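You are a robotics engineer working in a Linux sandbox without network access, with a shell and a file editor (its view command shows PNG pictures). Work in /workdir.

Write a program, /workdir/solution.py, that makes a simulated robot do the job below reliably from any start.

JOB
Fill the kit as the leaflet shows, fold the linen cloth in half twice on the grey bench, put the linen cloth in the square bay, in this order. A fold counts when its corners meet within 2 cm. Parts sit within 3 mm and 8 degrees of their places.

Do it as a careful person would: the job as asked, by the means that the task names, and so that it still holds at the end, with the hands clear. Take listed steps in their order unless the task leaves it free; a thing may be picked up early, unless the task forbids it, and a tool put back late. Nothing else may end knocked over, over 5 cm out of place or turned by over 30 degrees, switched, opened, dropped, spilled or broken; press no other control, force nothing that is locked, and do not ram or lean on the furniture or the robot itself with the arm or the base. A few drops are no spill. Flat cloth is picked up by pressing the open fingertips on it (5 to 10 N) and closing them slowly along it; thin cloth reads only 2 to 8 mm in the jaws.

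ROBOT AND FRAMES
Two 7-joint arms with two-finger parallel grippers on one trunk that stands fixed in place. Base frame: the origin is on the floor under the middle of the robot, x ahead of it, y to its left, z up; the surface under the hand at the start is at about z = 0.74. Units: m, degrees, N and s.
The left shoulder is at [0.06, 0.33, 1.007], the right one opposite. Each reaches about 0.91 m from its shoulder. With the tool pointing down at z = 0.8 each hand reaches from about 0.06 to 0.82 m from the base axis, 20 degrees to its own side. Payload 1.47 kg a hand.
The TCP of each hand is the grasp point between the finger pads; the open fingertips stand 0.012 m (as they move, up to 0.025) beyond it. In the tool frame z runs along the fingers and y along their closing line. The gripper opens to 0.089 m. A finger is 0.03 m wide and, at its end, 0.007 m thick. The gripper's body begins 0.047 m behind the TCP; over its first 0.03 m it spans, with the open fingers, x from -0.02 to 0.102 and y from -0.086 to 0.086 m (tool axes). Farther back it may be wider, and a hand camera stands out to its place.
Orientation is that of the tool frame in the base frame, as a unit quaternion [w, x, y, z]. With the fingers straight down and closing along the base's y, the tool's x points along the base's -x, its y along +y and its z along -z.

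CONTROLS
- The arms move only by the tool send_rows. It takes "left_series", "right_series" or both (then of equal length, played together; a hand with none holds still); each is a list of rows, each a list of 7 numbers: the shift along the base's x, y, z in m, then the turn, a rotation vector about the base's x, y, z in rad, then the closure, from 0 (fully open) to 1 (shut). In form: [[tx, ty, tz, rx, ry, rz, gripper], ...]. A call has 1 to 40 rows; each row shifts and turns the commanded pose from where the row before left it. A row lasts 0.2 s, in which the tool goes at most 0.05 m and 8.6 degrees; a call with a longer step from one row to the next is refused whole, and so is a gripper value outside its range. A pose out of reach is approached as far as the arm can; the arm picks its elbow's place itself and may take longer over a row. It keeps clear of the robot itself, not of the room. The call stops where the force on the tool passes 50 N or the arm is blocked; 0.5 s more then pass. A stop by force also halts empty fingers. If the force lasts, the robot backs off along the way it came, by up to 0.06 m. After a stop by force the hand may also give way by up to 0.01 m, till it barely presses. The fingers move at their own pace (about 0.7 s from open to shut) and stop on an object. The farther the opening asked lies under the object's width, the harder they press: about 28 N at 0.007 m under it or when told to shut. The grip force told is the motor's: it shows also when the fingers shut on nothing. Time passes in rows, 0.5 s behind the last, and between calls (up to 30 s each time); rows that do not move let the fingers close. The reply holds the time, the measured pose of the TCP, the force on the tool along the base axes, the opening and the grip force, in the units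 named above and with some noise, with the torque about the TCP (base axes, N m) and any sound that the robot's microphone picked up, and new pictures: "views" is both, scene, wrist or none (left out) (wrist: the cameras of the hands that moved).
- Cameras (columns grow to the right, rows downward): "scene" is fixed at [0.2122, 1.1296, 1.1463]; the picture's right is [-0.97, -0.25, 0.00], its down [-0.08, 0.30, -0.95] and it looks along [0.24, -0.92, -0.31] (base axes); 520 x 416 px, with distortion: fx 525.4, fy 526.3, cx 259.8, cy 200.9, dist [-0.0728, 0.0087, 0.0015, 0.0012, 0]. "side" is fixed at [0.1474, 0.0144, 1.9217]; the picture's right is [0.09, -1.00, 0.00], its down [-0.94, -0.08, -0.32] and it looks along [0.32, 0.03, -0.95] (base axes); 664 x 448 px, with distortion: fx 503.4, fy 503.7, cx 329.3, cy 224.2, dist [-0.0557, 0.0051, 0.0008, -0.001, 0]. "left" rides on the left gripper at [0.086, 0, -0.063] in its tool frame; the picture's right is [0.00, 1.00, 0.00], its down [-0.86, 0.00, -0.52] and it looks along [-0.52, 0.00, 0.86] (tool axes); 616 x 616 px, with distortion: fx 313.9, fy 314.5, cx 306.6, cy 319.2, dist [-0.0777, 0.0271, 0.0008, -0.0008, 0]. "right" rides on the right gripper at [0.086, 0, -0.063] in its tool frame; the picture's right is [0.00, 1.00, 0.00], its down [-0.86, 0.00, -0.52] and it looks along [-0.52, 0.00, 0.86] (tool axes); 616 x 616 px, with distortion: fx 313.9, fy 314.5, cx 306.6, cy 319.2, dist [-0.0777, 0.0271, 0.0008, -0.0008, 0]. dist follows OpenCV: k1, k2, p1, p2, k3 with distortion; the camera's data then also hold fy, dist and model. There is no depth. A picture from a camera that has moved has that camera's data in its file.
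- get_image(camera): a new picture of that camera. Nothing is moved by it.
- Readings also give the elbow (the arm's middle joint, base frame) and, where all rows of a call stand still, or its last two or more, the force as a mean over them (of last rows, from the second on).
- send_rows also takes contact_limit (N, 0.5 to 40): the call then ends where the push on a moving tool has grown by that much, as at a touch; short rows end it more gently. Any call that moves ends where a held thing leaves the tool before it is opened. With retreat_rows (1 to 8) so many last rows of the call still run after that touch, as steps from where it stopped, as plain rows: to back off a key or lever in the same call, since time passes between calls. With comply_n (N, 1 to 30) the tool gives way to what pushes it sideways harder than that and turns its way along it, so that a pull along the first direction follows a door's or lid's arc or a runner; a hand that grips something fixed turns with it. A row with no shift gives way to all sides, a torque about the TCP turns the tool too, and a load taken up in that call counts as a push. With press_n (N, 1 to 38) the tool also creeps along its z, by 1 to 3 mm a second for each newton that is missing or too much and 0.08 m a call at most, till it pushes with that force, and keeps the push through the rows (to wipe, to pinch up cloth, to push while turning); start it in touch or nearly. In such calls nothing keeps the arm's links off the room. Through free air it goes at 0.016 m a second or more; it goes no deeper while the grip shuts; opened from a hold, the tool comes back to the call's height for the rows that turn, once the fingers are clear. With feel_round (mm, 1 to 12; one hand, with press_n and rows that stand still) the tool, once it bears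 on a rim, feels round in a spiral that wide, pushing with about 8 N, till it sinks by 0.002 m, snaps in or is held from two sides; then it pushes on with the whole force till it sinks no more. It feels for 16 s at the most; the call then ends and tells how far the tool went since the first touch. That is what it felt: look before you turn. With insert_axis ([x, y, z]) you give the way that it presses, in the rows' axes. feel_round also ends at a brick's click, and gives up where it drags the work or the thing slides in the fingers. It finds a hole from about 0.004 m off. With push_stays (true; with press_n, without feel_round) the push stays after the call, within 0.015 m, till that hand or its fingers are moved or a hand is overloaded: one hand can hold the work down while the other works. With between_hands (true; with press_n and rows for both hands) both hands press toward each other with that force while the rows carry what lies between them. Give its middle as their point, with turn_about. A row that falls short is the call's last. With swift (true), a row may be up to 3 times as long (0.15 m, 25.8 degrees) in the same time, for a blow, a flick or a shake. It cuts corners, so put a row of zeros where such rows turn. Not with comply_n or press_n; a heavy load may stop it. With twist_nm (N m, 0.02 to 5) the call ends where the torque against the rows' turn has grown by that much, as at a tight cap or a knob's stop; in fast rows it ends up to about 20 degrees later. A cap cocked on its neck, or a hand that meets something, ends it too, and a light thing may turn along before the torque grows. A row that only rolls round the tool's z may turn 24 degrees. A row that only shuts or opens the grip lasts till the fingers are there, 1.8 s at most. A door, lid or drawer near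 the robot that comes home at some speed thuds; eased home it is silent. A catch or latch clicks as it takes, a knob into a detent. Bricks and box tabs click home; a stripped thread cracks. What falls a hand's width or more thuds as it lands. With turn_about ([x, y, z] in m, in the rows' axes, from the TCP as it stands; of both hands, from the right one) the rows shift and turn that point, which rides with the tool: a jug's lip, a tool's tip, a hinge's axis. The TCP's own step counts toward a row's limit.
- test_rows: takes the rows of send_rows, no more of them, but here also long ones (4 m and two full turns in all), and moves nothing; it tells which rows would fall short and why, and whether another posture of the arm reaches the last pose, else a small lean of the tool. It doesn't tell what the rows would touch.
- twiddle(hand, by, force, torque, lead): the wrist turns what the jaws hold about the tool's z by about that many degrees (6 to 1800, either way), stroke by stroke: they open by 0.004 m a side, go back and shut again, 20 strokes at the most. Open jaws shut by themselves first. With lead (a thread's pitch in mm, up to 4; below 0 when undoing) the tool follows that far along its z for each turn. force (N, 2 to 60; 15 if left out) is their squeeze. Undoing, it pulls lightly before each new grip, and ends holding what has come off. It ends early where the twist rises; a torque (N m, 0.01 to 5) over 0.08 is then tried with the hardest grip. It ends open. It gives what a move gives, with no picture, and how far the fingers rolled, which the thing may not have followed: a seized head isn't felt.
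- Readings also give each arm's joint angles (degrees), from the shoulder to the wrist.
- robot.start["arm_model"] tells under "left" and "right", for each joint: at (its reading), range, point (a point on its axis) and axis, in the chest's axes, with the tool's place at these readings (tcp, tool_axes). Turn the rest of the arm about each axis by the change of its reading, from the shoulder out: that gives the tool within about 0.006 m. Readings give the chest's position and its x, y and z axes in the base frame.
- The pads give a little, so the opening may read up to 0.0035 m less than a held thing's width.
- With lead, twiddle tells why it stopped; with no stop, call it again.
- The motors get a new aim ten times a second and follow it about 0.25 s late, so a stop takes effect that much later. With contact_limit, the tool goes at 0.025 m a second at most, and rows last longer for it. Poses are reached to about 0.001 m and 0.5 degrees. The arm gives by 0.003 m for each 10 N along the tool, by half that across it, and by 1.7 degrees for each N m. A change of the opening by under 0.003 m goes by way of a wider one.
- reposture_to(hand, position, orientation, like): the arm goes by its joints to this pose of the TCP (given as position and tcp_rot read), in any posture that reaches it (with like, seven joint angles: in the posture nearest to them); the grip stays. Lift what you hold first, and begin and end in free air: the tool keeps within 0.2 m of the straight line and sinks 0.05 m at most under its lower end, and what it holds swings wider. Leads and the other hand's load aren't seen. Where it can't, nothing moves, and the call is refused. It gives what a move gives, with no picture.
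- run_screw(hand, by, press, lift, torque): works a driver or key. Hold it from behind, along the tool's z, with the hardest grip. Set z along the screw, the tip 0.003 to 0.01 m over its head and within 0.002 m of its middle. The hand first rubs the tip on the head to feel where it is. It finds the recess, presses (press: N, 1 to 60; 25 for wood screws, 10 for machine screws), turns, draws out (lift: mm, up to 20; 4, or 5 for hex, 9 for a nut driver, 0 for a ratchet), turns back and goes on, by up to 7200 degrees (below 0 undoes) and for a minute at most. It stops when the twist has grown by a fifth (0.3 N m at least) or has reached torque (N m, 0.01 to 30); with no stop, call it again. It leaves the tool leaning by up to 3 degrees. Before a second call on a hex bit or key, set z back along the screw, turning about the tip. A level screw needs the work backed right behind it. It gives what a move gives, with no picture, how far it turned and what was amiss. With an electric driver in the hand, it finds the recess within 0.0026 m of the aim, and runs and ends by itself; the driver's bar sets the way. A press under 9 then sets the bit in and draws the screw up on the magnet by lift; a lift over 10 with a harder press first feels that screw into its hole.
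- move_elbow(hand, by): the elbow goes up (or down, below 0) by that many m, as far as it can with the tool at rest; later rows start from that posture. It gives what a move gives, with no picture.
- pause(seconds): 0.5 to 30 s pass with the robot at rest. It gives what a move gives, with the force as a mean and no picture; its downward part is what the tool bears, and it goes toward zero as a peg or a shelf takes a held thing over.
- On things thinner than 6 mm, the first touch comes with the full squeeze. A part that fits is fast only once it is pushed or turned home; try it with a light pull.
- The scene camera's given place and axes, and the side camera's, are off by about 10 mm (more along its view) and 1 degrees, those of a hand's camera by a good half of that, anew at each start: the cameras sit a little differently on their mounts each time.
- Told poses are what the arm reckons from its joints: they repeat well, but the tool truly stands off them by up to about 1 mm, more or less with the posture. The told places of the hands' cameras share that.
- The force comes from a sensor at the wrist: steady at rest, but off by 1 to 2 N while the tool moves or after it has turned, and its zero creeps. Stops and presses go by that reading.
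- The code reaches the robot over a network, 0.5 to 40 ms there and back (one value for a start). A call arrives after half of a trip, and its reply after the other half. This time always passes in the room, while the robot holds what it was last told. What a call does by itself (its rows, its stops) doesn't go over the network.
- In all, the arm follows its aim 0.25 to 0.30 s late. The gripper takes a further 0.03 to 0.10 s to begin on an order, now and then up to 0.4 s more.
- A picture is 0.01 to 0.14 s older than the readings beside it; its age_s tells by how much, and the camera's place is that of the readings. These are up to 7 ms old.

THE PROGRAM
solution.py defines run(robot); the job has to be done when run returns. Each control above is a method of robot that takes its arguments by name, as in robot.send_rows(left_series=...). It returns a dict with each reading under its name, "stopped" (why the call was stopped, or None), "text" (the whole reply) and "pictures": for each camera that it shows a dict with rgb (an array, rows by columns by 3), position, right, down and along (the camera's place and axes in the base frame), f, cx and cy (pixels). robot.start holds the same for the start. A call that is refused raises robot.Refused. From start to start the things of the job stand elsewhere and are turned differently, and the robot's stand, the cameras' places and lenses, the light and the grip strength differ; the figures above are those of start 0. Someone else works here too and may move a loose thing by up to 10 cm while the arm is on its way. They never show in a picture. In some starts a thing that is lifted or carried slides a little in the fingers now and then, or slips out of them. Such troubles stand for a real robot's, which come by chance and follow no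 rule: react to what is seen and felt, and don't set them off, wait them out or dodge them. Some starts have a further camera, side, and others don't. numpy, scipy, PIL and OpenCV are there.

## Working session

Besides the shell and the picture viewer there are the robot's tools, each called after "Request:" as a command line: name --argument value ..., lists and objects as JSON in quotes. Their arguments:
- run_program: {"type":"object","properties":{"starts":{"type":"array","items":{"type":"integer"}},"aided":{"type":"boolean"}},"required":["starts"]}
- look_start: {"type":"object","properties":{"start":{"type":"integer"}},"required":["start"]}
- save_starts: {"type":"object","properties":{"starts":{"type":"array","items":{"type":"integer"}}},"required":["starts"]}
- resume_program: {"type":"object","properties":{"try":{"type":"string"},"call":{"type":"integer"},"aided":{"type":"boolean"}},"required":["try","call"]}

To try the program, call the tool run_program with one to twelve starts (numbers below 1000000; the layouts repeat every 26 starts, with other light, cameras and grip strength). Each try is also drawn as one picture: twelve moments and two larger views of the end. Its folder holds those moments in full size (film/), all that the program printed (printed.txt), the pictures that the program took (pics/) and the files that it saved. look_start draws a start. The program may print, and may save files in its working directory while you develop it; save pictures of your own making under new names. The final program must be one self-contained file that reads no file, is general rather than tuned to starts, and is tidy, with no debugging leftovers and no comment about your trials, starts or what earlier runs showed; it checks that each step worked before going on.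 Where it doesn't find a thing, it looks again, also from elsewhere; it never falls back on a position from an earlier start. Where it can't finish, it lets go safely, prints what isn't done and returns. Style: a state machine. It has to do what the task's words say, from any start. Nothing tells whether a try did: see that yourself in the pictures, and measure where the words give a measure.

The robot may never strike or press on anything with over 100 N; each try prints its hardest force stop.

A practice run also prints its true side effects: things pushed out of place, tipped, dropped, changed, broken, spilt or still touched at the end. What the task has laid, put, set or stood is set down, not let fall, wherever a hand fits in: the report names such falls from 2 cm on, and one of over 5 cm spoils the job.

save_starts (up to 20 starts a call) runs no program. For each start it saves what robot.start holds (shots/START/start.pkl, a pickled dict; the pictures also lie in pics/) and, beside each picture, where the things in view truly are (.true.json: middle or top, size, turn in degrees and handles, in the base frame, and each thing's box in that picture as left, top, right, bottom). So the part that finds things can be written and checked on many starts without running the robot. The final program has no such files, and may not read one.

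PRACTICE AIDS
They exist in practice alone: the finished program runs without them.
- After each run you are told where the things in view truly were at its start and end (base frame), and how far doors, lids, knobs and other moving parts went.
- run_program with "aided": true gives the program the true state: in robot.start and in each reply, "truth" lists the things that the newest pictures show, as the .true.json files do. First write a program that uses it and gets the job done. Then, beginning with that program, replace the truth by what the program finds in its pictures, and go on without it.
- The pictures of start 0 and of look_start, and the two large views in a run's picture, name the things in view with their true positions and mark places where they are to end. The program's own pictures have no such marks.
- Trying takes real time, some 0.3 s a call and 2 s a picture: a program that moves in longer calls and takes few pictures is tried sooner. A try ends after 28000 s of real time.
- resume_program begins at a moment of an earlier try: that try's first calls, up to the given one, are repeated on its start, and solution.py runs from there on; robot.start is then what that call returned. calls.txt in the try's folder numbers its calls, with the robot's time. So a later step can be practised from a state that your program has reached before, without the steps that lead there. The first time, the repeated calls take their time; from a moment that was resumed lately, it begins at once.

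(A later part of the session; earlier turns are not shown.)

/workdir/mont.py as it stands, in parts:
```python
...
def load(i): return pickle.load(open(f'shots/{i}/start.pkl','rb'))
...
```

Request:
run_program --starts '[2,5,18]' --aided true

```text
start 2: the program ran to its end; ended at 11 s after 5 calls; force stops 0; side effects: none; picture: runs/013_start2/film.png
truly, at the start (base frame, m): green gel jar middle [0.2, 0.454, 0.76], turned 131.0 degrees; blue gel jar middle [0.199, 0.259, 0.76], turned 169.0 degrees; pink gel jar middle [0.48, 0.487, 0.76], turned -24.0 degrees; purple gel jar middle [0.326, 0.443, 0.766], turned -90.0 degrees; beige gel jar middle [0.392, 0.505, 0.754], turned -85.0 degrees; ring mould middle [0.366, 0.33, 0.763], turned -70.0 degrees; mixing beaker middle [0.383, 0.424, 0.772], turned 170.0 degrees; gloss bottle middle [0.295, 0.376, 0.791], turned 142.0 degrees; yellow tint bottle middle [0.297, 0.496, 0.775], turned 105.0 degrees; red tint bottle middle [0.521, 0.418, 0.787], turned 25.0 degrees; small resin bottle middle [0.468, 0.34, 0.799], turned 2.0 degrees; linen cloth middle [0.431, -0.292, 0.754], its own corners [[0.472, -0.403, 0.741], [0.442, -0.321, 0.741], [0.407, -0.197, 0.741], [0.318, -0.243, 0.741]], 27% lying open; grey bench top [0.585, 0.205, 0.74], turned -90.0 degrees; square bay top [0.362, -0.006, 0.757], turned -90.0 degrees; class kit leaflet middle [0.644, 0.175, 0.885], turned -90.0 degrees; class kit middle [0.362, 0.077, 0.762], turned -90.0 degrees
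truly, at the end (base frame, m): green gel jar middle [0.2, 0.454, 0.76], turned 131.0 degrees; blue gel jar middle [0.199, 0.259, 0.76], turned 169.0 degrees; pink gel jar middle [0.48, 0.487, 0.76], turned -24.0 degrees; purple gel jar middle [0.326, 0.443, 0.766], turned -90.0 degrees; beige gel jar middle [0.392, 0.505, 0.754], turned -85.0 degrees; ring mould middle [0.366, 0.33, 0.763], turned -70.0 degrees; mixing beaker middle [0.383, 0.424, 0.772], turned 170.0 degrees; gloss bottle middle [0.295, 0.376, 0.791], turned 142.0 degrees; yellow tint bottle middle [0.297, 0.496, 0.775], turned 105.0 degrees; red tint bottle middle [0.521, 0.418, 0.787], turned 25.0 degrees; small resin bottle middle [0.468, 0.34, 0.799], turned 2.0 degrees; linen cloth middle [0.431, -0.292, 0.754], its own corners [[0.472, -0.403, 0.741], [0.442, -0.321, 0.741], [0.407, -0.197, 0.741], [0.318, -0.243, 0.741]], 27% lying open; grey bench top [0.585, 0.205, 0.74], turned -90.0 degrees; square bay top [0.362, -0.006, 0.757], turned -90.0 degrees; class kit middle [0.362, 0.077, 0.762], turned -90.0 degrees; class kit leaflet middle [0.644, 0.175, 0.885], turned -90.0 degrees
  J right 2.4 [ 41.9  15.9  16.4  97.9   5.8  62.1 -64.9] elbow [ 0.1459 -0.2329  1.2747] err [ 0.0001 -0.0007 -0.0004]
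  J right 7.4 [ 70.4  18.   -1.4 105.1 -29.5  60.1 104.9] elbow [ 0.1081 -0.198   1.269 ] err [ 0.0007  0.0002 -0.0006]
  ! 11.2 ['the right forearm leant on something, up to 44 N', 'hardest press of base, trunk or arm so far: 42 N', 'stops so far: 1', 'stopped in row 13 (right hand): the arm was blocked (forearm on something outside); the commanded pose is now the measured one']
TROUBLE stopped in row 13 (right hand): the arm was blocked (forearm on something outside); the commanded pose is now the measured one

start 5: the program ran to its end; ended at 11 s after 5 calls; force stops 0; side effects: none; picture: runs/013_start5/film.png
truly, at the start (base frame, m): green gel jar middle [0.34, 0.569, 0.766], turned -100.0 degrees; blue gel jar middle [0.301, 0.469, 0.761], turned -118.0 degrees; pink gel jar middle [0.331, 0.402, 0.766], turned 57.0 degrees; purple gel jar middle [0.556, 0.465, 0.766], turned -104.0 degrees; beige gel jar middle [0.448, 0.637, 0.754], turned 119.0 degrees; ring mould middle [0.378, 0.632, 0.751], turned -176.0 degrees; mixing beaker middle [0.408, 0.515, 0.772], turned 124.0 degrees; gloss bottle middle [0.415, 0.438, 0.791], turned 23.0 degrees; yellow tint bottle middle [0.629, 0.548, 0.787], turned 125.0 degrees; red tint bottle middle [0.5, 0.454, 0.787], turned 28.0 degrees; small resin bottle middle [0.587, 0.398, 0.799], turned 164.0 degrees; linen cloth middle [0.475, -0.222, 0.756], its own corners [[0.547, -0.303, 0.741], [0.5, -0.211, 0.74], [0.399, -0.146, 0.741], [0.361, -0.242, 0.741]], 27% lying open; grey bench top [0.685, 0.305, 0.74], turned -90.0 degrees; square bay top [0.462, 0.094, 0.757], turned -90.0 degrees; class kit middle [0.462, 0.177, 0.762], turned -90.0 degrees; kit board middle [0.58, 0.275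, 0.75], turned -90.0 degrees
truly, at the end (base frame, m): green gel jar middle [0.34, 0.569, 0.766], turned -100.0 degrees; blue gel jar middle [0.301, 0.469, 0.761], turned -118.0 degrees; pink gel jar middle [0.331, 0.402, 0.766], turned 57.0 degrees; purple gel jar middle [0.556, 0.465, 0.766], turned -104.0 degrees; beige gel jar middle [0.448, 0.637, 0.754], turned 119.0 degrees; ring mould middle [0.378, 0.632, 0.751], turned -176.0 degrees; mixing beaker middle [0.408, 0.515, 0.772], turned 124.0 degrees; gloss bottle middle [0.415, 0.438, 0.791], turned 23.0 degrees; yellow tint bottle middle [0.629, 0.548, 0.787], turned 125.0 degrees; red tint bottle middle [0.5, 0.454, 0.787], turned 28.0 degrees; small resin bottle middle [0.587, 0.398, 0.799], turned 164.0 degrees; linen cloth middle [0.475, -0.222, 0.756], its own corners [[0.547, -0.303, 0.741], [0.5, -0.211, 0.74], [0.399, -0.146, 0.741], [0.361, -0.242, 0.741]], 27% lying open; grey bench top [0.685, 0.305, 0.74], turned -90.0 degrees; square bay top [0.462, 0.094, 0.757], turned -90.0 degrees; class kit middle [0.462, 0.177, 0.762], turned -90.0 degrees; kit board middle [0.58, 0.275, 0.75], turned -90.0 degrees
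  J right 2.5 [ 51.6  55.6   5.7  33.4   5.3  86.3 -65.4] elbow [ 0.2249 -0.114   1.129 ] err [0.001  0.     0.0013]
  J right 7.5 [ 83.6  50.3 -33.3  62.6  -1.1  68.3  82.1] elbow [ 0.117  -0.081   1.1609] err [ 0.001   0.001  -0.0001]
  ! 11.4 ['the right forearm leant on something, up to 78 N', 'hardest press of base, trunk or arm so far: 33 N', 'stops so far: 1', 'stopped in row 13 (right hand): the arm was blocked (forearm on something outside); the commanded pose is now the measured one']
TROUBLE stopped in row 13 (right hand): the arm was blocked (forearm on something outside); the commanded pose is now the measured one

start 18: the program ran to its end; ended at 12 s after 5 calls; force stops 0; side effects: none; picture: runs/013_start18/film.png
truly, at the start (base frame, m): green gel jar middle [0.528, 0.274, 0.766], turned -82.0 degrees; blue gel jar middle [0.445, 0.272, 0.766], turned 6.0 degrees; pink gel jar middle [0.491, 0.33, 0.766], turned 161.0 degrees; purple gel jar middle [0.335, 0.348, 0.766], turned 80.0 degrees; beige gel jar middle [0.598, 0.322, 0.766], turned -144.0 degrees; ring mould middle [0.371, 0.461, 0.751], turned 51.0 degrees; mixing beaker middle [0.414, 0.39, 0.772], turned -159.0 degrees; gloss bottle middle [0.477, 0.451, 0.779], turned -96.0 degrees; yellow tint bottle middle [0.547, 0.485, 0.775], turned -54.0 degrees; red tint bottle middle [0.64, 0.386, 0.787], turned -134.0 degrees; small resin bottle middle [0.573, 0.475, 0.754], turned -180.0 degrees; linen cloth middle [0.557, -0.357, 0.76], its own corners [[0.606, -0.461, 0.741], [0.576, -0.373, 0.741], [0.549, -0.287, 0.741], [0.445, -0.321, 0.742]], 25% lying open; grey bench top [0.685, 0.155, 0.74], turned -90.0 degrees; square bay top [0.462, -0.056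, 0.757], turned -90.0 degrees; class kit middle [0.462, 0.027, 0.762], turned -90.0 degrees; kit board middle [0.58, 0.125, 0.75], turned -90.0 degrees
truly, at the end (base frame, m): green gel jar middle [0.528, 0.274, 0.766], turned -82.0 degrees; blue gel jar middle [0.445, 0.272, 0.766], turned 6.0 degrees; pink gel jar middle [0.491, 0.33, 0.766], turned 161.0 degrees; purple gel jar middle [0.335, 0.348, 0.766], turned 80.0 degrees; beige gel jar middle [0.598, 0.322, 0.766], turned -144.0 degrees; ring mould middle [0.371, 0.461, 0.751], turned 51.0 degrees; mixing beaker middle [0.414, 0.39, 0.772], turned -159.0 degrees; gloss bottle middle [0.477, 0.451, 0.779], turned -96.0 degrees; yellow tint bottle middle [0.547, 0.485, 0.775], turned -54.0 degrees; red tint bottle middle [0.64, 0.386, 0.787], turned -134.0 degrees; small resin bottle middle [0.573, 0.475, 0.754], turned -180.0 degrees; linen cloth middle [0.557, -0.357, 0.76], its own corners [[0.606, -0.461, 0.741], [0.576, -0.373, 0.741], [0.549, -0.287, 0.741], [0.445, -0.321, 0.742]], 25% lying open; grey bench top [0.685, 0.155, 0.74], turned -90.0 degrees; square bay top [0.462, -0.056, 0.757], turned -90.0 degrees; kit board middle [0.58, 0.125, 0.75], turned -90.0 degrees; class kit middle [0.462, 0.027, 0.762], turned -90.0 degrees
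  J right 2.5 [ 47.5  20.6  -3.1  89.7  12.8  67.6 -80. ] elbow [ 0.1648 -0.2199  1.2631] err [ 0.0001 -0.0002  0.0009]
  J right 7.5 [ 82.8  19.8 -28.9 107.2 -20.5  50.4  88.5] elbow [ 0.1031 -0.1921  1.267 ] err [ 0.0002  0.0017 -0.0002]
  ! 11.8 ['the right forearm leant on something, up to 31 N', 'stops so far: 1', 'stopped in row 15 (right hand): the arm was blocked; the commanded pose is now the measured one']
TROUBLE stopped in row 15 (right hand): the arm was blocked; the commanded pose is now the measured one
```

```bash
cd /workdir; ls runs | tail -3; ls runs/013*; for d in runs/01[345]*; do echo $d; cat $d/printed.txt; done
```

```text
013_start18
013_start2
013_start5
runs/013_start18:
calls.txt
film
film.png
log.pkl
pics
printed.txt
solution.py

runs/013_start2:
calls.txt
film
film.png
log.pkl
pics
printed.txt
solution.py

runs/013_start5:
calls.txt
film
film.png
log.pkl
pics
printed.txt
solution.py
runs/013_start18
  J right 2.5 [ 47.5  20.6  -3.1  89.7  12.8  67.6 -80. ] elbow [ 0.1648 -0.2199  1.2631] err [ 0.0001 -0.0002  0.0009]
  J right 7.5 [ 82.8  19.8 -28.9 107.2 -20.5  50.4  88.5] elbow [ 0.1031 -0.1921  1.267 ] err [ 0.0002  0.0017 -0.0002]
  ! 11.8 ['the right forearm leant on something, up to 31 N', 'stops so far: 1', 'stopped in row 15 (right hand): the arm was blocked; the commanded pose is now the measured one']
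TROUBLE stopped in row 15 (right hand): the arm was blocked; the commanded pose is now the measured one
runs/013_start2
  J right 2.4 [ 41.9  15.9  16.4  97.9   5.8  62.1 -64.9] elbow [ 0.1459 -0.2329  1.2747] err [ 0.0001 -0.0007 -0.0004]
  J right 7.4 [ 70.4  18.   -1.4 105.1 -29.5  60.1 104.9] elbow [ 0.1081 -0.198   1.269 ] err [ 0.0007  0.0002 -0.0006]
  ! 11.2 ['the right forearm leant on something, up to 44 N', 'hardest press of base, trunk or arm so far: 42 N', 'stops so far: 1', 'stopped in row 13 (right hand): the arm was blocked (forearm on something outside); the commanded pose is now the measured one']
TROUBLE stopped in row 13 (right hand): the arm was blocked (forearm on something outside); the commanded pose is now the measured one
runs/013_start5
  J right 2.5 [ 51.6  55.6   5.7  33.4   5.3  86.3 -65.4] elbow [ 0.2249 -0.114   1.129 ] err [0.001  0.     0.0013]
  J right 7.5 [ 83.6  50.3 -33.3  62.6  -1.1  68.3  82.1] elbow [ 0.117  -0.081   1.1609] err [ 0.001   0.001  -0.0001]
  ! 11.4 ['the right forearm leant on something, up to 78 N', 'hardest press of base, trunk or arm so far: 33 N', 'stops so far: 1', 'stopped in row 13 (right hand): the arm was blocked (forearm on something outside); the commanded pose is now the measured one']
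TROUBLE stopped in row 13 (right hand): the arm was blocked (forearm on something outside); the commanded pose is now the measured one
```

```bash
cd /workdir; ls; ls runs; cat src/a_base.py src/b_motion.py src/c_camera.py
```

```text
__pycache__
crop.py
dev
last.sh
mk.sh
mont.py
pics
runs
sheet.py
shots
solution.py
src
start0
stats.py
v
003_start0
004_start0
005_start0
006_start0
007_start0
008_start0
009_start0
010_start0
011_start0
012_start0
013_start18
013_start2
013_start5
"""Fill the class kit, fold the linen cloth twice and lay it in the square bay.

The job runs as a state machine (class Job, at the end).  Everything is found
with the two hand cameras, which are first calibrated on the kit's pockets.
Lengths are in metres and angles in degrees unless a name says otherwise.
"""
import itertools
from dataclasses import dataclass

import cv2
import numpy as np
from scipy import ndimage
from scipy.optimize import least_squares
from scipy.spatial.transform import Rotation


class Trouble(Exception):
    """A step did not work; the state machine decides what follows."""


# --------------------------------------------------------------------------
# Geometry
# --------------------------------------------------------------------------

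UP = np.array([0.0, 0.0, 1.0])
TOOL_DOWN = np.diag([-1.0, 1.0, -1.0])


def vec(*parts):
    return np.hstack(parts).astype(float)


def norm(v):
    return np.linalg.norm(v, axis=-1)


def unit(v):
    v = np.asarray(v, float)
    return v / np.maximum(norm(v), 1e-12)[..., None]


def wrap(angle):
    return (angle + 180.0) % 360.0 - 180.0


def bearing(v):
    return np.degrees(np.arctan2(v[1], v[0]))


def heading(angle):
    return np.array([np.cos(np.radians(angle)), np.sin(np.radians(angle)), 0.0])


def angle_between(a, b):
    return np.degrees(np.arccos(np.clip(unit(a) @ unit(b), -1.0, 1.0)))


def turn(axis, angle):
    return from_rotvec(unit(axis) * np.radians(angle))


def from_rotvec(v):
    return cv2.Rodrigues(np.asarray(v, float))[0]


def to_rotvec(matrix):
    return Rotation.from_matrix(matrix).as_rotvec()


def swing(a, b):
    """Rotation vector of the least turn that takes direction a to direction b."""
    return unit(np.cross(a, b)) * np.radians(angle_between(a, b))


def tool_frame(yaw, lean=0.0):
    """Fingers down with the camera toward -heading(yaw); lean tips them under the camera."""
    return turn(UP, yaw) @ turn([0, 1, 0], lean) @ TOOL_DOWN


def yaw_and_swing(frame):
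    tip = swing(-UP, frame[:, 2])
    return bearing(-(from_rotvec(-tip) @ frame)[:, 0]), tip


# --------------------------------------------------------------------------
# Arms
# --------------------------------------------------------------------------

FULL_OPENING = 0.0887
TIP_BEYOND_TCP = 0.025
WRIST_BEHIND_TCP = 0.247
WRIST_OFFSET = 0.076
WRIST_RANGE = (0.165, 0.640)
ROW_SHIFT = 0.04
ROW_TURN = 8.0
ROWS_PER_CALL = 40


def closure_for(opening):
    return float(np.clip(1.0 - opening / FULL_OPENING, 0.0, 1.0))


@dataclass
class Way:
    """A waypoint; what is left out stays as it is."""
    position: np.ndarray = None
    frame: np.ndarray = None
    closure: float = None
    step: float = ROW_SHIFT
    rows: int = 1


class Hand:
    """One arm with its gripper and camera; keeps track of the commanded pose."""

    def __init__(self, rig, side):
        self.rig, self.side = rig, side
        model = rig.state["arm_model"][side]
        self.shoulder = vec(rig.state["chest position"]) + vec(model["point"][0])
        self.mirror = np.sign(model["axis"][0][2])
        self.closure = closure_for(self.opening)
        self.mount_error = np.zeros(6)
        self.resync()

    def reading(self, name):
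        return np.array(self.rig.state[f"{self.side}_{name}"], float)

    @property
    def opening(self):
        return float(self.reading("opening"))

    @property
    def force(self):
        return self.reading("contact_force")

    def measured(self):
        w, x, y, z = self.reading("tcp_rot")
        return self.reading("position"), Rotation.from_quat([x, y, z, w]).as_matrix()

    def resync(self):
        self.position, self.frame = self.measured()

    def azimuth(self, position, frame):
        return bearing(position - WRIST_BEHIND_TCP * frame[:, 2] - self.shoulder)

    def roll(self, position, frame):
        """How far a pose turns the last joint from the middle of its range."""
        return wrap(yaw_and_swing(frame)[0] - self.azimuth(position, frame) - 180.0)

    def reach_margin(self, position, frame):
        """Distance by which a pose lies inside the arm's range."""
        along = frame[:, 2]
        arm = position - WRIST_BEHIND_TCP * along - self.shoulder
        ahead = arm @ along
        span = np.hypot(ahead, norm(arm - ahead * along) - WRIST_OFFSET)
        return min(span - WRIST_RANGE[0], WRIST_RANGE[1] - span)

    def can_take(self, position, frame, margin=0.0):
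        return self.reach_margin(position, frame) > margin and abs(self.roll(position, frame)) < 155.0

    def legs(self, ways):
        """Start and end of each leg, with yaws unwound so that the last joint stays in range."""
        yaw, tip = yaw_and_swing(self.frame)
        middle = self.azimuth(self.position, self.frame) - 180.0
        guess = middle - self.mirror * self.reading("joint angles")[6]
        here = vec(self.position, guess + wrap(yaw - guess), tip, self.closure)
        frame, legs = self.frame, []
        for way in ways:
            there = here.copy()
            if way.position is not None:
                there[:3] = way.position
            if way.frame is not None:
                frame = way.frame
                yaw, there[4:7] = yaw_and_swing(frame)
                middle += wrap(self.azimuth(there[:3], frame) - 180.0 - middle)
                there[3] = middle + wrap(yaw - middle)
            if way.closure is not None:
                there[7] = way.closure
            turned = abs(there[3] - here[3]) + np.degrees(norm(there[4:7] - here[4:7]))
            count = max(way.rows, norm(there[:3] - here[:3]) / way.step, turned / ROW_TURN)
            legs.append((here, there, int(np.ceil(count - 1e-6))))
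            here = there
        return legs

    def rows(self, legs):
        """Rows for send_rows, each with the commanded pose it leads to."""
        position, frame, rows = self.position, self.frame, []
        for here, there, count in legs:
            for share in np.arange(1, count + 1) / count:
                at = here + (there - here) * share
                new_frame = from_rotvec(at[4:7]) @ tool_frame(at[3])
                row = vec(at[:3] - position, to_rotvec(new_frame @ frame.T), np.clip(at[7], 0.0, 1.0))
                position, frame = at[:3], new_frame
                rows.append((row.tolist(), position, frame))
        return rows

    def move(self, *ways, **options):
        return self.rig.play({self: self.rows(self.legs(ways))}, **options)

    def feasible(self, *ways):
        rows = [row for row, _, _ in self.rows(self.legs(ways))][:ROWS_PER_CALL]
        reply = self.rig.robot.test_rows(**{f"{self.side}_series": rows})
        return "would fall short" not in reply["text"]

    def look(self):
        reply = self.rig.note(self.rig.robot.get_image(camera=self.side))
        return View(reply["pictures"][self.side], self)


class Rig:
    """The robot with its latest readings."""

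    def __init__(self, robot):
        self.robot = robot
        self.state = dict(robot.start)
        self.left, self.right = Hand(self, "left"), Hand(self, "right")

    def note(self, reply):
        self.state.update(reply)
        return reply

    def wait(self, seconds):
        self.note(self.robot.pause(seconds=seconds))

    def together(self, left_ways, right_ways, **options):
        """Move both hands so that they pass their waypoints at the same moments."""
        left, right = self.left.legs(left_ways), self.right.legs(right_ways)
        counts = [max(a[2], b[2]) for a, b in zip(left, right)]
        plans = {hand: hand.rows([(leg[0], leg[1], n) for leg, n in zip(legs, counts)])
                 for hand, legs in ((self.left, left), (self.right, right))}
        return self.play(plans, **options)

    def play(self, plans, **options):
        """Send the rows.  True where a touch that was asked for ended the move."""
        for first in range(0, len(next(iter(plans.values()))), ROWS_PER_CALL):
            part = {hand: rows[first:first + ROWS_PER_CALL] for hand, rows in plans.items()}
            series = {f"{hand.side}_series": [row[0] for row in rows] for hand, rows in part.items()}
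            try:
                reply = self.note(self.robot.send_rows(views="none", **series, **options))
            except self.robot.Refused as refusal:
                raise Trouble(f"move refused: {refusal}") from None
            short = "out of reach" in reply["text"]
            for hand, rows in part.items():
                row, hand.position, hand.frame = rows[-1]
                hand.closure = row[6]
                if reply["stopped"] or short or "press_n" in options:
                    hand.resync()
            if reply["stopped"] and "as much as was asked" in reply["stopped"]:
                return True
            if reply["stopped"] or short:
                raise Trouble(reply["stopped"] or "a pose was out of reach")
        return False


# --------------------------------------------------------------------------
# Cameras
# --------------------------------------------------------------------------

CAMERA_PLACE = np.array([0.086, 0.0, -0.063])
CAMERA_SLANT = 31.0


def viewpoint(target, distance, yaw, slant=0.0):
    """Waypoint from which the hand camera looks at target, slant degrees off the vertical."""
    frame = tool_frame(yaw, CAMERA_SLANT - slant)
    sight = turn(UP, yaw) @ turn([0, 1, 0], -slant) @ -UP
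    return Way(target - distance * sight - frame @ CAMERA_PLACE, frame)


class View:
    """A picture from a hand camera, placed with that hand's calibration."""

    def __init__(self, picture, hand):
        self.rgb = np.ascontiguousarray(picture["rgb"][:, :, :3])
        self.hand = hand
        self.tool_position, self.tool_frame = hand.measured()
        self.opening = hand.opening
        self.told_place = vec(picture["position"])
        axes = np.array([picture["right"], picture["down"], picture["along"]], float).T
        self.told_axes = Rotation.from_matrix(axes).as_matrix()
        self.focal = vec(picture["f"], picture.get("fy", picture["f"]))
        self.centre = vec(picture["cx"], picture["cy"])
        self.distortion = vec(picture.get("dist", np.zeros(5)))
        self.calibrate(hand.mount_error)

    def calibrate(self, error):
        self.place = self.told_place + self.told_axes @ error[:3]
        self.axes = self.told_axes @ from_rotvec(error[3:6])

    def project(self, points):
        local = (np.asarray(points) - self.place) @ self.axes
        depth = np.maximum(local[..., 2], 1e-3)
        x, y = np.clip(local[..., 0] / depth, -3, 3), np.clip(local[..., 1] / depth, -3, 3)
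        k1, k2, p1, p2, k3 = self.distortion
        square = np.minimum(x * x + y * y, 2.5)
        radial = 1 + square * (k1 + square * (k2 + square * k3))
        bent = np.stack([x * radial + 2 * p1 * x * y + p2 * (square + 2 * x * x),
                         y * radial + p1 * (square + 2 * y * y) + 2 * p2 * x * y], -1)
        return bent * self.focal + self.centre

    def rays(self, pixels):
        pixels = np.asarray(pixels, float)
        matrix = np.array([[self.focal[0], 0, self.centre[0]], [0, self.focal[1], self.centre[1]], [0, 0, 1]])
        flat = cv2.undistortPoints(pixels.reshape(-1, 1, 2), matrix, self.distortion).reshape(-1, 2)
        local = np.column_stack([flat, np.ones(len(flat))])
        return unit(local @ self.axes.T).reshape(*pixels.shape[:-1], 3)

    def on_level(self, pixels, z):
        rays = self.rays(pixels)
        return self.place + rays * ((z - self.place[2]) / np.minimum(rays[..., 2], -1e-3))[..., None]

    def sample(self, image, points):
        return sample(image, self.project(points))


def sample(image, pixels):
    """Bilinear values at (column, row) places; zero outside the image."""
    flat = np.asarray(pixels, np.float32).reshape(-1, 2)
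    padded = np.zeros((-(-len(flat) // 1024), 1024, 2), np.float32)
    padded.reshape(-1, 2)[:len(flat)] = flat
    values = cv2.remap(image, padded, None, cv2.INTER_LINEAR)
    return values.reshape(-1, *image.shape[2:])[:len(flat)].reshape(*np.shape(pixels)[:-1], *image.shape[2:])
```

```bash
cd /workdir; cat dev/devlib.py dev/s1.py dev/kin.py; cat mk.sh stats.py; ls runs/013_start2; cat runs/013_start2/printed.txt
```

```text
# ---- development helpers ----
import pickle, time
np.set_printoptions(precision=4, suppress=True, linewidth=200)
TRUTH = {}
_note = Rig.note
def _note2(self, reply):
    for t in reply.get('truth') or []: TRUTH[t['name']] = t
    o = [l for l in reply['text'].split('\n') if not l.startswith(('left_', 'right_', 'chest', 't:', 'taken')) and 'joints allow' not in l and 'as much as was asked' not in l]
    if o: print('  !', reply.get('t'), o)
    return _note(self, reply)
Rig.note = _note2
LOG = []
_vinit = View.__init__
def _vinit2(self, picture, hand):
    _vinit(self, picture, hand)
    st = hand.rig.state
    if getattr(hand.rig, 'logging', True):
        pic = {k: v for k, v in picture.items() if k != 'rgb'}
        pic['png'] = cv2.imencode('.png', self.rgb)[1]
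        LOG.append(dict(pic=pic, side=hand.side, tag=TAG[0], err=hand.mount_error.copy(), truth={t['name']: t for t in st.get('truth') or []},
                        state={k: v for k, v in st.items() if k not in ('pictures', 'truth', 'text')}))
View.__init__ = _vinit2
TAG = ['']
def dump():
    pickle.dump(LOG, open('log.pkl', 'wb'))
def devrig(robot):
    rig = Rig(robot); rig.note(robot.start); return rig
def tr(name): return np.array(TRUTH[name]['centre'])
def own(tag=None, rig=None):
    c = TRUTH['linen cloth']
    if tag: print(tag, c['own_corners'], c['lies_open'], c['top_z'])
    return np.array(c['own_corners'])
def joints(h): print('  J', h.side, h.rig.state['t'], h.reading('joint angles'), 'elbow', h.reading('elbow'), 'err', np.round(h.measured()[0] - h.position, 4))
def run(robot):
    rig=devrig(robot); L,R=rig.left,rig.right
    K=tr('class kit'); K[2]=0.772
    try:
        TAG[0]='start'
        View(robot.start['pictures']['right'],R); View(robot.start['pictures']['left'],L)
        TAG[0]='rkit'
        for w in (viewpoint(K+[0,0.06,0],0.30,-60,20),viewpoint(K+[0,0.06,0],0.24,-200,5)):
            R.move(w); R.look(); joints(R)
        TAG[0]='cloth'
        C=tr('linen cloth'); C[2]=0.74
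        for w in (viewpoint(K+[0.03,-0.38,-0.03],0.36,-180,0),viewpoint(C,0.20,-180,0)):
            R.move(Way(R.position*[1,1,0]+[0,0,1.0]),w); R.look(); joints(R)
        R.move(Way(R.position*[1,1,0]+[0,0,1.0]))
        TAG[0]='lkit'
        for w in (viewpoint(K+[0,0.08,0],0.27,-100,25),viewpoint(K+[0,0.08,0],0.22,-190,0),viewpoint(K+[0,0.08,0],0.24,-280,20)):
            L.move(w); L.look(); joints(L)
        TAG[0]='parts'
        P=K+[0.02,0.33,-0.02]
        for w in (viewpoint(P,0.34,-270,25),viewpoint(P,0.34,-180,0),viewpoint(P+[0.08,0,0],0.25,-180,0),viewpoint(P+[-0.08,0,0],0.25,-180,15),viewpoint(P,0.34,-90,25)):
            L.move(w); L.look(); joints(L)
    except Trouble as e: print('TROUBLE',e)
    dump()

class Kin:
    def __init__(s,start,h):
        m=start['arm_model'][h]; s.C=np.array(start['chest position'])
        s.at=np.array(m['at']); s.P=np.array(m['point']); s.A=np.array(m['axis']); s.A/=np.linalg.norm(s.A,axis=1)[:,None]
        s.tcp=np.array(m['tcp']); s.R0=np.array(m['tool_axes']).T; s.lim=np.array(m['range'])
    def fk(s,q):
        R=np.eye(3); t=np.zeros(3); P=[];A=[]
        Rs=Rot.from_rotvec(s.A*np.radians(np.array(q)-s.at)[:,None]).as_matrix()
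        for i in range(7):
            P.append(R@s.P[i]+t+s.C); A.append(R@s.A[i])
            t=t+R@(s.P[i]-Rs[i]@s.P[i]); R=R@Rs[i]
        return R@s.tcp+t+s.C,R@s.R0,np.array(P),np.array(A)
    def ik(s,p,R,q0,it=60,w=None):
        q=np.array(q0,float)
        for _ in range(it):
            pp,RR,P,A=s.fk(q)
            e=np.r_[p-pp,0.3*Rot.from_matrix(R@RR.T).as_rotvec()]
            if np.linalg.norm(e)<1e-5: break
            J=np.vstack([np.cross(A,pp-P).T,0.3*A.T])
            if w is not None: J=J*w
            dq=J.T@np.linalg.solve(J@J.T+1e-4*np.eye(6),e)
            if w is not None: dq=dq*w
            dq*=min(1,0.3/np.abs(dq).max())
            q=np.clip(q+np.degrees(dq),s.lim[:,0],s.lim[:,1])
        return q,np.linalg.norm(e)
#!/bin/bash
cd /workdir; cat src/*.py dev/devlib.py "$@" > solution.py; python3 -m py_compile solution.py && date
import json,pickle,numpy as np,glob
def truth(i):
    d={}
    for f in glob.glob(f'shots/{i}/pics/*.true.json'):
        for x in json.load(open(f))['things']:
            d[x['name']]=x
    return d
PARTS=['green gel jar', 'blue gel jar', 'pink gel jar', 'purple gel jar', 'beige gel jar', 'ring mould', 'mixing beaker', 'gloss bottle', 'yellow tint bottle', 'red tint bottle', 'small resin bottle']
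if __name__=='__main__':
  names=set()
  for i in range(32):
    t=truth(i); names|=set(t)
    k=t['class kit']; c=t['linen cloth']
    P=np.array([t[n]['centre'] for n in PARTS])
    D=np.linalg.norm(P[:,None,:2]-P[None,:,:2],axis=2)+np.eye(11)
    rel=P-np.array(k['centre'])
    print(i,'kit',k['centre'][:2],k['yaw'],'bench',np.round(np.array(t['grey bench']['top'])-k['centre'],3)[:2],'cloth',np.round(np.array(c['centre'])-k['centre'],3)[:2],c['lies_open'],'rel x',rel[:,0].min().round(3),rel[:,0].max().round(3),'y',rel[:,1].min().round(3),rel[:,1].max().round(3),'mind',D.min().round(3),[(n,t[n]['tilt']) for n in PARTS if t[n]['tilt']>0])
  print(names)
  for i in range(32):
    t=truth(i)
    for n in t:
      if n not in PARTS and n not in ('linen cloth','grey bench','square bay','class kit','kit board') and i<11: print(i,t[n],t['class kit']['centre'])
calls.txt
film
film.png
log.pkl
pics
printed.txt
solution.py
  J right 2.4 [ 41.9  15.9  16.4  97.9   5.8  62.1 -64.9] elbow [ 0.1459 -0.2329  1.2747] err [ 0.0001 -0.0007 -0.0004]
  J right 7.4 [ 70.4  18.   -1.4 105.1 -29.5  60.1 104.9] elbow [ 0.1081 -0.198   1.269 ] err [ 0.0007  0.0002 -0.0006]
  ! 11.2 ['the right forearm leant on something, up to 44 N', 'hardest press of base, trunk or arm so far: 42 N', 'stops so far: 1', 'stopped in row 13 (right hand): the arm was blocked (forearm on something outside); the commanded pose is now the measured one']
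TROUBLE stopped in row 13 (right hand): the arm was blocked (forearm on something outside); the commanded pose is now the measured one
```

View /workdir/runs/013_start2/film.png

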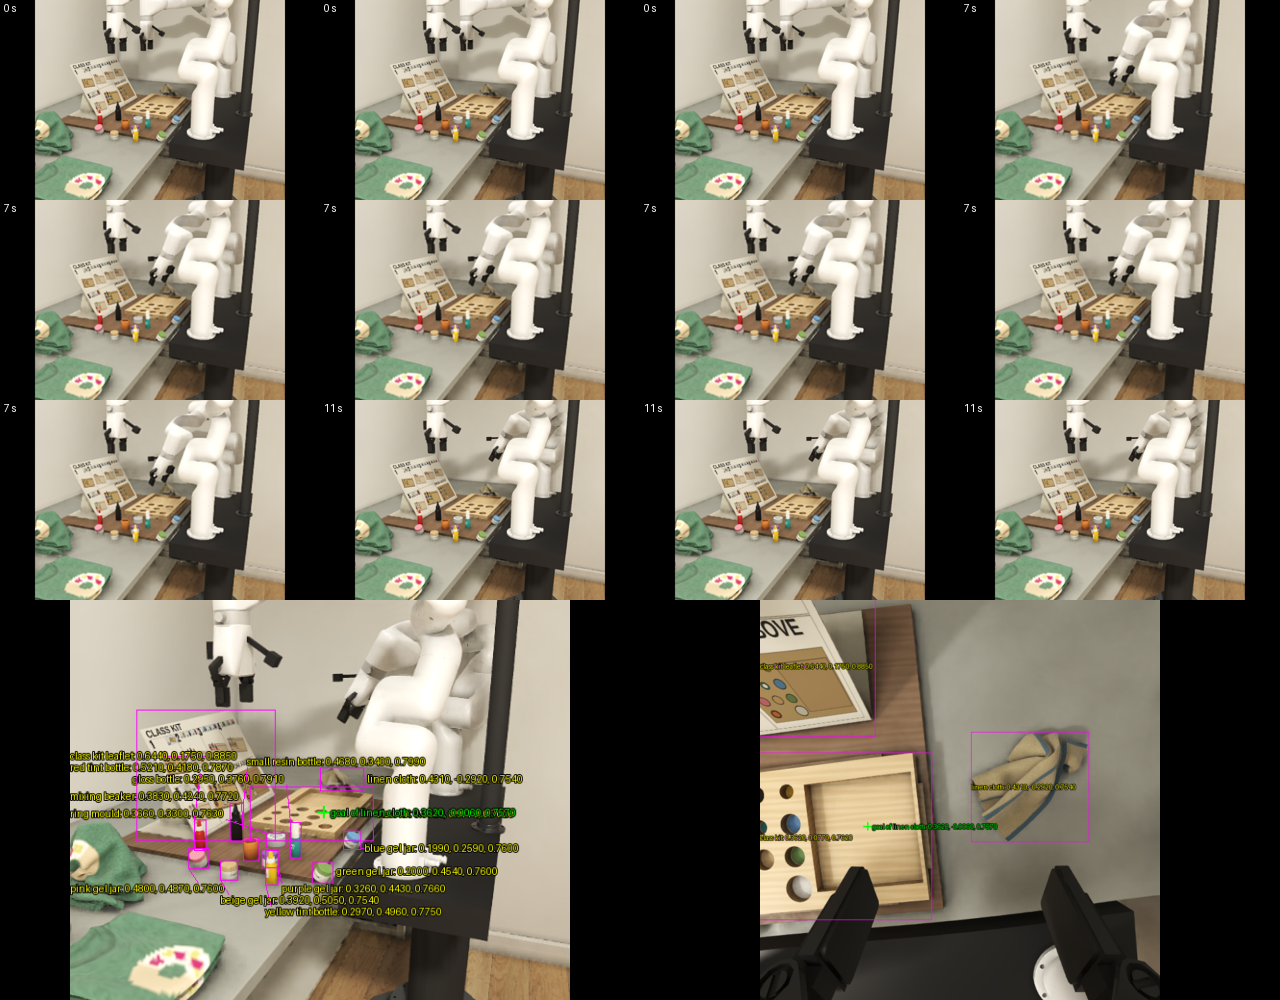

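```bash
cd /workdir; cat runs/013_start*/calls.txt; cat runs/013_start*/printed.txt; python3 -c "
import pickle,numpy as np
np.set_printoptions(precision=4,suppress=True)
s=pickle.load(open('shots/2/start.pkl','rb'))
for h in ('left','right'):
  for k,v in s['arm_model'][h].items(): print(h,k,np.array(v).tolist())
print(s.keys())
"
```

```text
1 2.5 s send_rows
2 2.5 s get_image
3 7.5 s send_rows
4 7.5 s get_image
5 11.8 s send_rows
1 2.4 s send_rows
2 2.4 s get_image
3 7.4 s send_rows
4 7.4 s get_image
5 11.2 s send_rows
1 2.5 s send_rows
2 2.5 s get_image
3 7.5 s send_rows
4 7.5 s get_image
5 11.4 s send_rows
  J right 2.5 [ 47.5  20.6  -3.1  89.7  12.8  67.6 -80. ] elbow [ 0.1648 -0.2199  1.2631] err [ 0.0001 -0.0002  0.0009]
  J right 7.5 [ 82.8  19.8 -28.9 107.2 -20.5  50.4  88.5] elbow [ 0.1031 -0.1921  1.267 ] err [ 0.0002  0.0017 -0.0002]
  ! 11.8 ['the right forearm leant on something, up to 31 N', 'stops so far: 1', 'stopped in row 15 (right hand): the arm was blocked; the commanded pose is now the measured one']
TROUBLE stopped in row 15 (right hand): the arm was blocked; the commanded pose is now the measured one
  J right 2.4 [ 41.9  15.9  16.4  97.9   5.8  62.1 -64.9] elbow [ 0.1459 -0.2329  1.2747] err [ 0.0001 -0.0007 -0.0004]
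  J right 7.4 [ 70.4  18.   -1.4 105.1 -29.5  60.1 104.9] elbow [ 0.1081 -0.198   1.269 ] err [ 0.0007  0.0002 -0.0006]
  ! 11.2 ['the right forearm leant on something, up to 44 N', 'hardest press of base, trunk or arm so far: 42 N', 'stops so far: 1', 'stopped in row 13 (right hand): the arm was blocked (forearm on something outside); the commanded pose is now the measured one']
TROUBLE stopped in row 13 (right hand): the arm was blocked (forearm on something outside); the commanded pose is now the measured one
  J right 2.5 [ 51.6  55.6   5.7  33.4   5.3  86.3 -65.4] elbow [ 0.2249 -0.114   1.129 ] err [0.001  0.     0.0013]
  J right 7.5 [ 83.6  50.3 -33.3  62.6  -1.1  68.3  82.1] elbow [ 0.117  -0.081   1.1609] err [ 0.001   0.001  -0.0001]
  ! 11.4 ['the right forearm leant on something, up to 78 N', 'hardest press of base, trunk or arm so far: 33 N', 'stops so far: 1', 'stopped in row 13 (right hand): the arm was blocked (forearm on something outside); the commanded pose is now the measured one']
TROUBLE stopped in row 13 (right hand): the arm was blocked (forearm on something outside); the commanded pose is now the measured one
left at [-68.06, -31.17, 41.5, 114.99, 20.07, 89.38, 148.95]
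left range [[-175.0, 175.0], [-116.0, 118.0], [-175.0, 175.0], [-3.0, 181.0], [-175.0, 175.0], [-95.0, 178.0], [-175.0, 175.0]]
left point [[0.06, 0.33, 0.0], [0.06, 0.33, 0.0], [0.0033, 0.1893, 0.2507], [0.0482, 0.2075, 0.271], [0.3557, 0.3623, 0.3404], [0.3557, 0.3623, 0.3404], [0.4208, 0.4016, 0.2435]]
left axis [[0.0, 0.0, -1.0], [-0.9275, 0.3737, 0.0], [0.1934, 0.4801, -0.8556], [-0.4828, 0.8058, 0.343], [-0.8559, -0.5171, 0.01], [-0.5171, 0.8559, -0.0001], [-0.0007, -0.0003, 1.0]]
left slides [False, False, False, False, False, False, False]
left tcp [0.4209, 0.4016, 0.0937]
left tool_axes [[-1.0, -0.0016, -0.0007], [-0.0016, 1.0, 0.0003], [0.0007, 0.0003, -1.0]]
right at [28.3, 8.45, 12.25, 89.75, -1.83, 81.91, -139.45]
right range [[-175.0, 175.0], [-116.0, 118.0], [-175.0, 175.0], [-3.0, 181.0], [-175.0, 175.0], [-95.0, 178.0], [-175.0, 175.0]]
right point [[0.06, -0.33, 0.0], [0.06, -0.33, 0.0], [0.0979, -0.3096, 0.2898], [0.1373, -0.2757, 0.2823], [0.4043, -0.0495, 0.3113], [0.4043, -0.0495, 0.3113], [0.4621, 0.0001, 0.2144]]
right axis [[0.0, 0.0, 1.0], [-0.4741, 0.8805, 0.0], [0.1293, 0.0697, 0.9892], [-0.6481, 0.7609, 0.0312], [0.751, 0.6454, -0.1392], [-0.6518, 0.7584, -0.0005], [0.0016, 0.0006, -1.0]]
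right slides [False, False, False, False, False, False, False]
right tcp [0.4623, 0.0002, 0.0646]
right tool_axes [[-1.0, -0.0022, -0.0016], [-0.0022, 1.0, 0.0006], [0.0016, 0.0006, -1.0]]
dict_keys(['stopped', 'text', 't', 'left_position', 'left_tcp_rot', 'left_contact_force', 'left_wrist_torque', 'left_opening', 'left_gripper_force', 'left_joint angles', 'left_elbow', 'right_position', 'right_tcp_rot', 'right_contact_force', 'right_wrist_torque', 'right_opening', 'right_gripper_force', 'right_joint angles', 'right_elbow', 'chest position', 'chest axes', 'pictures', 'arm_model'])
```

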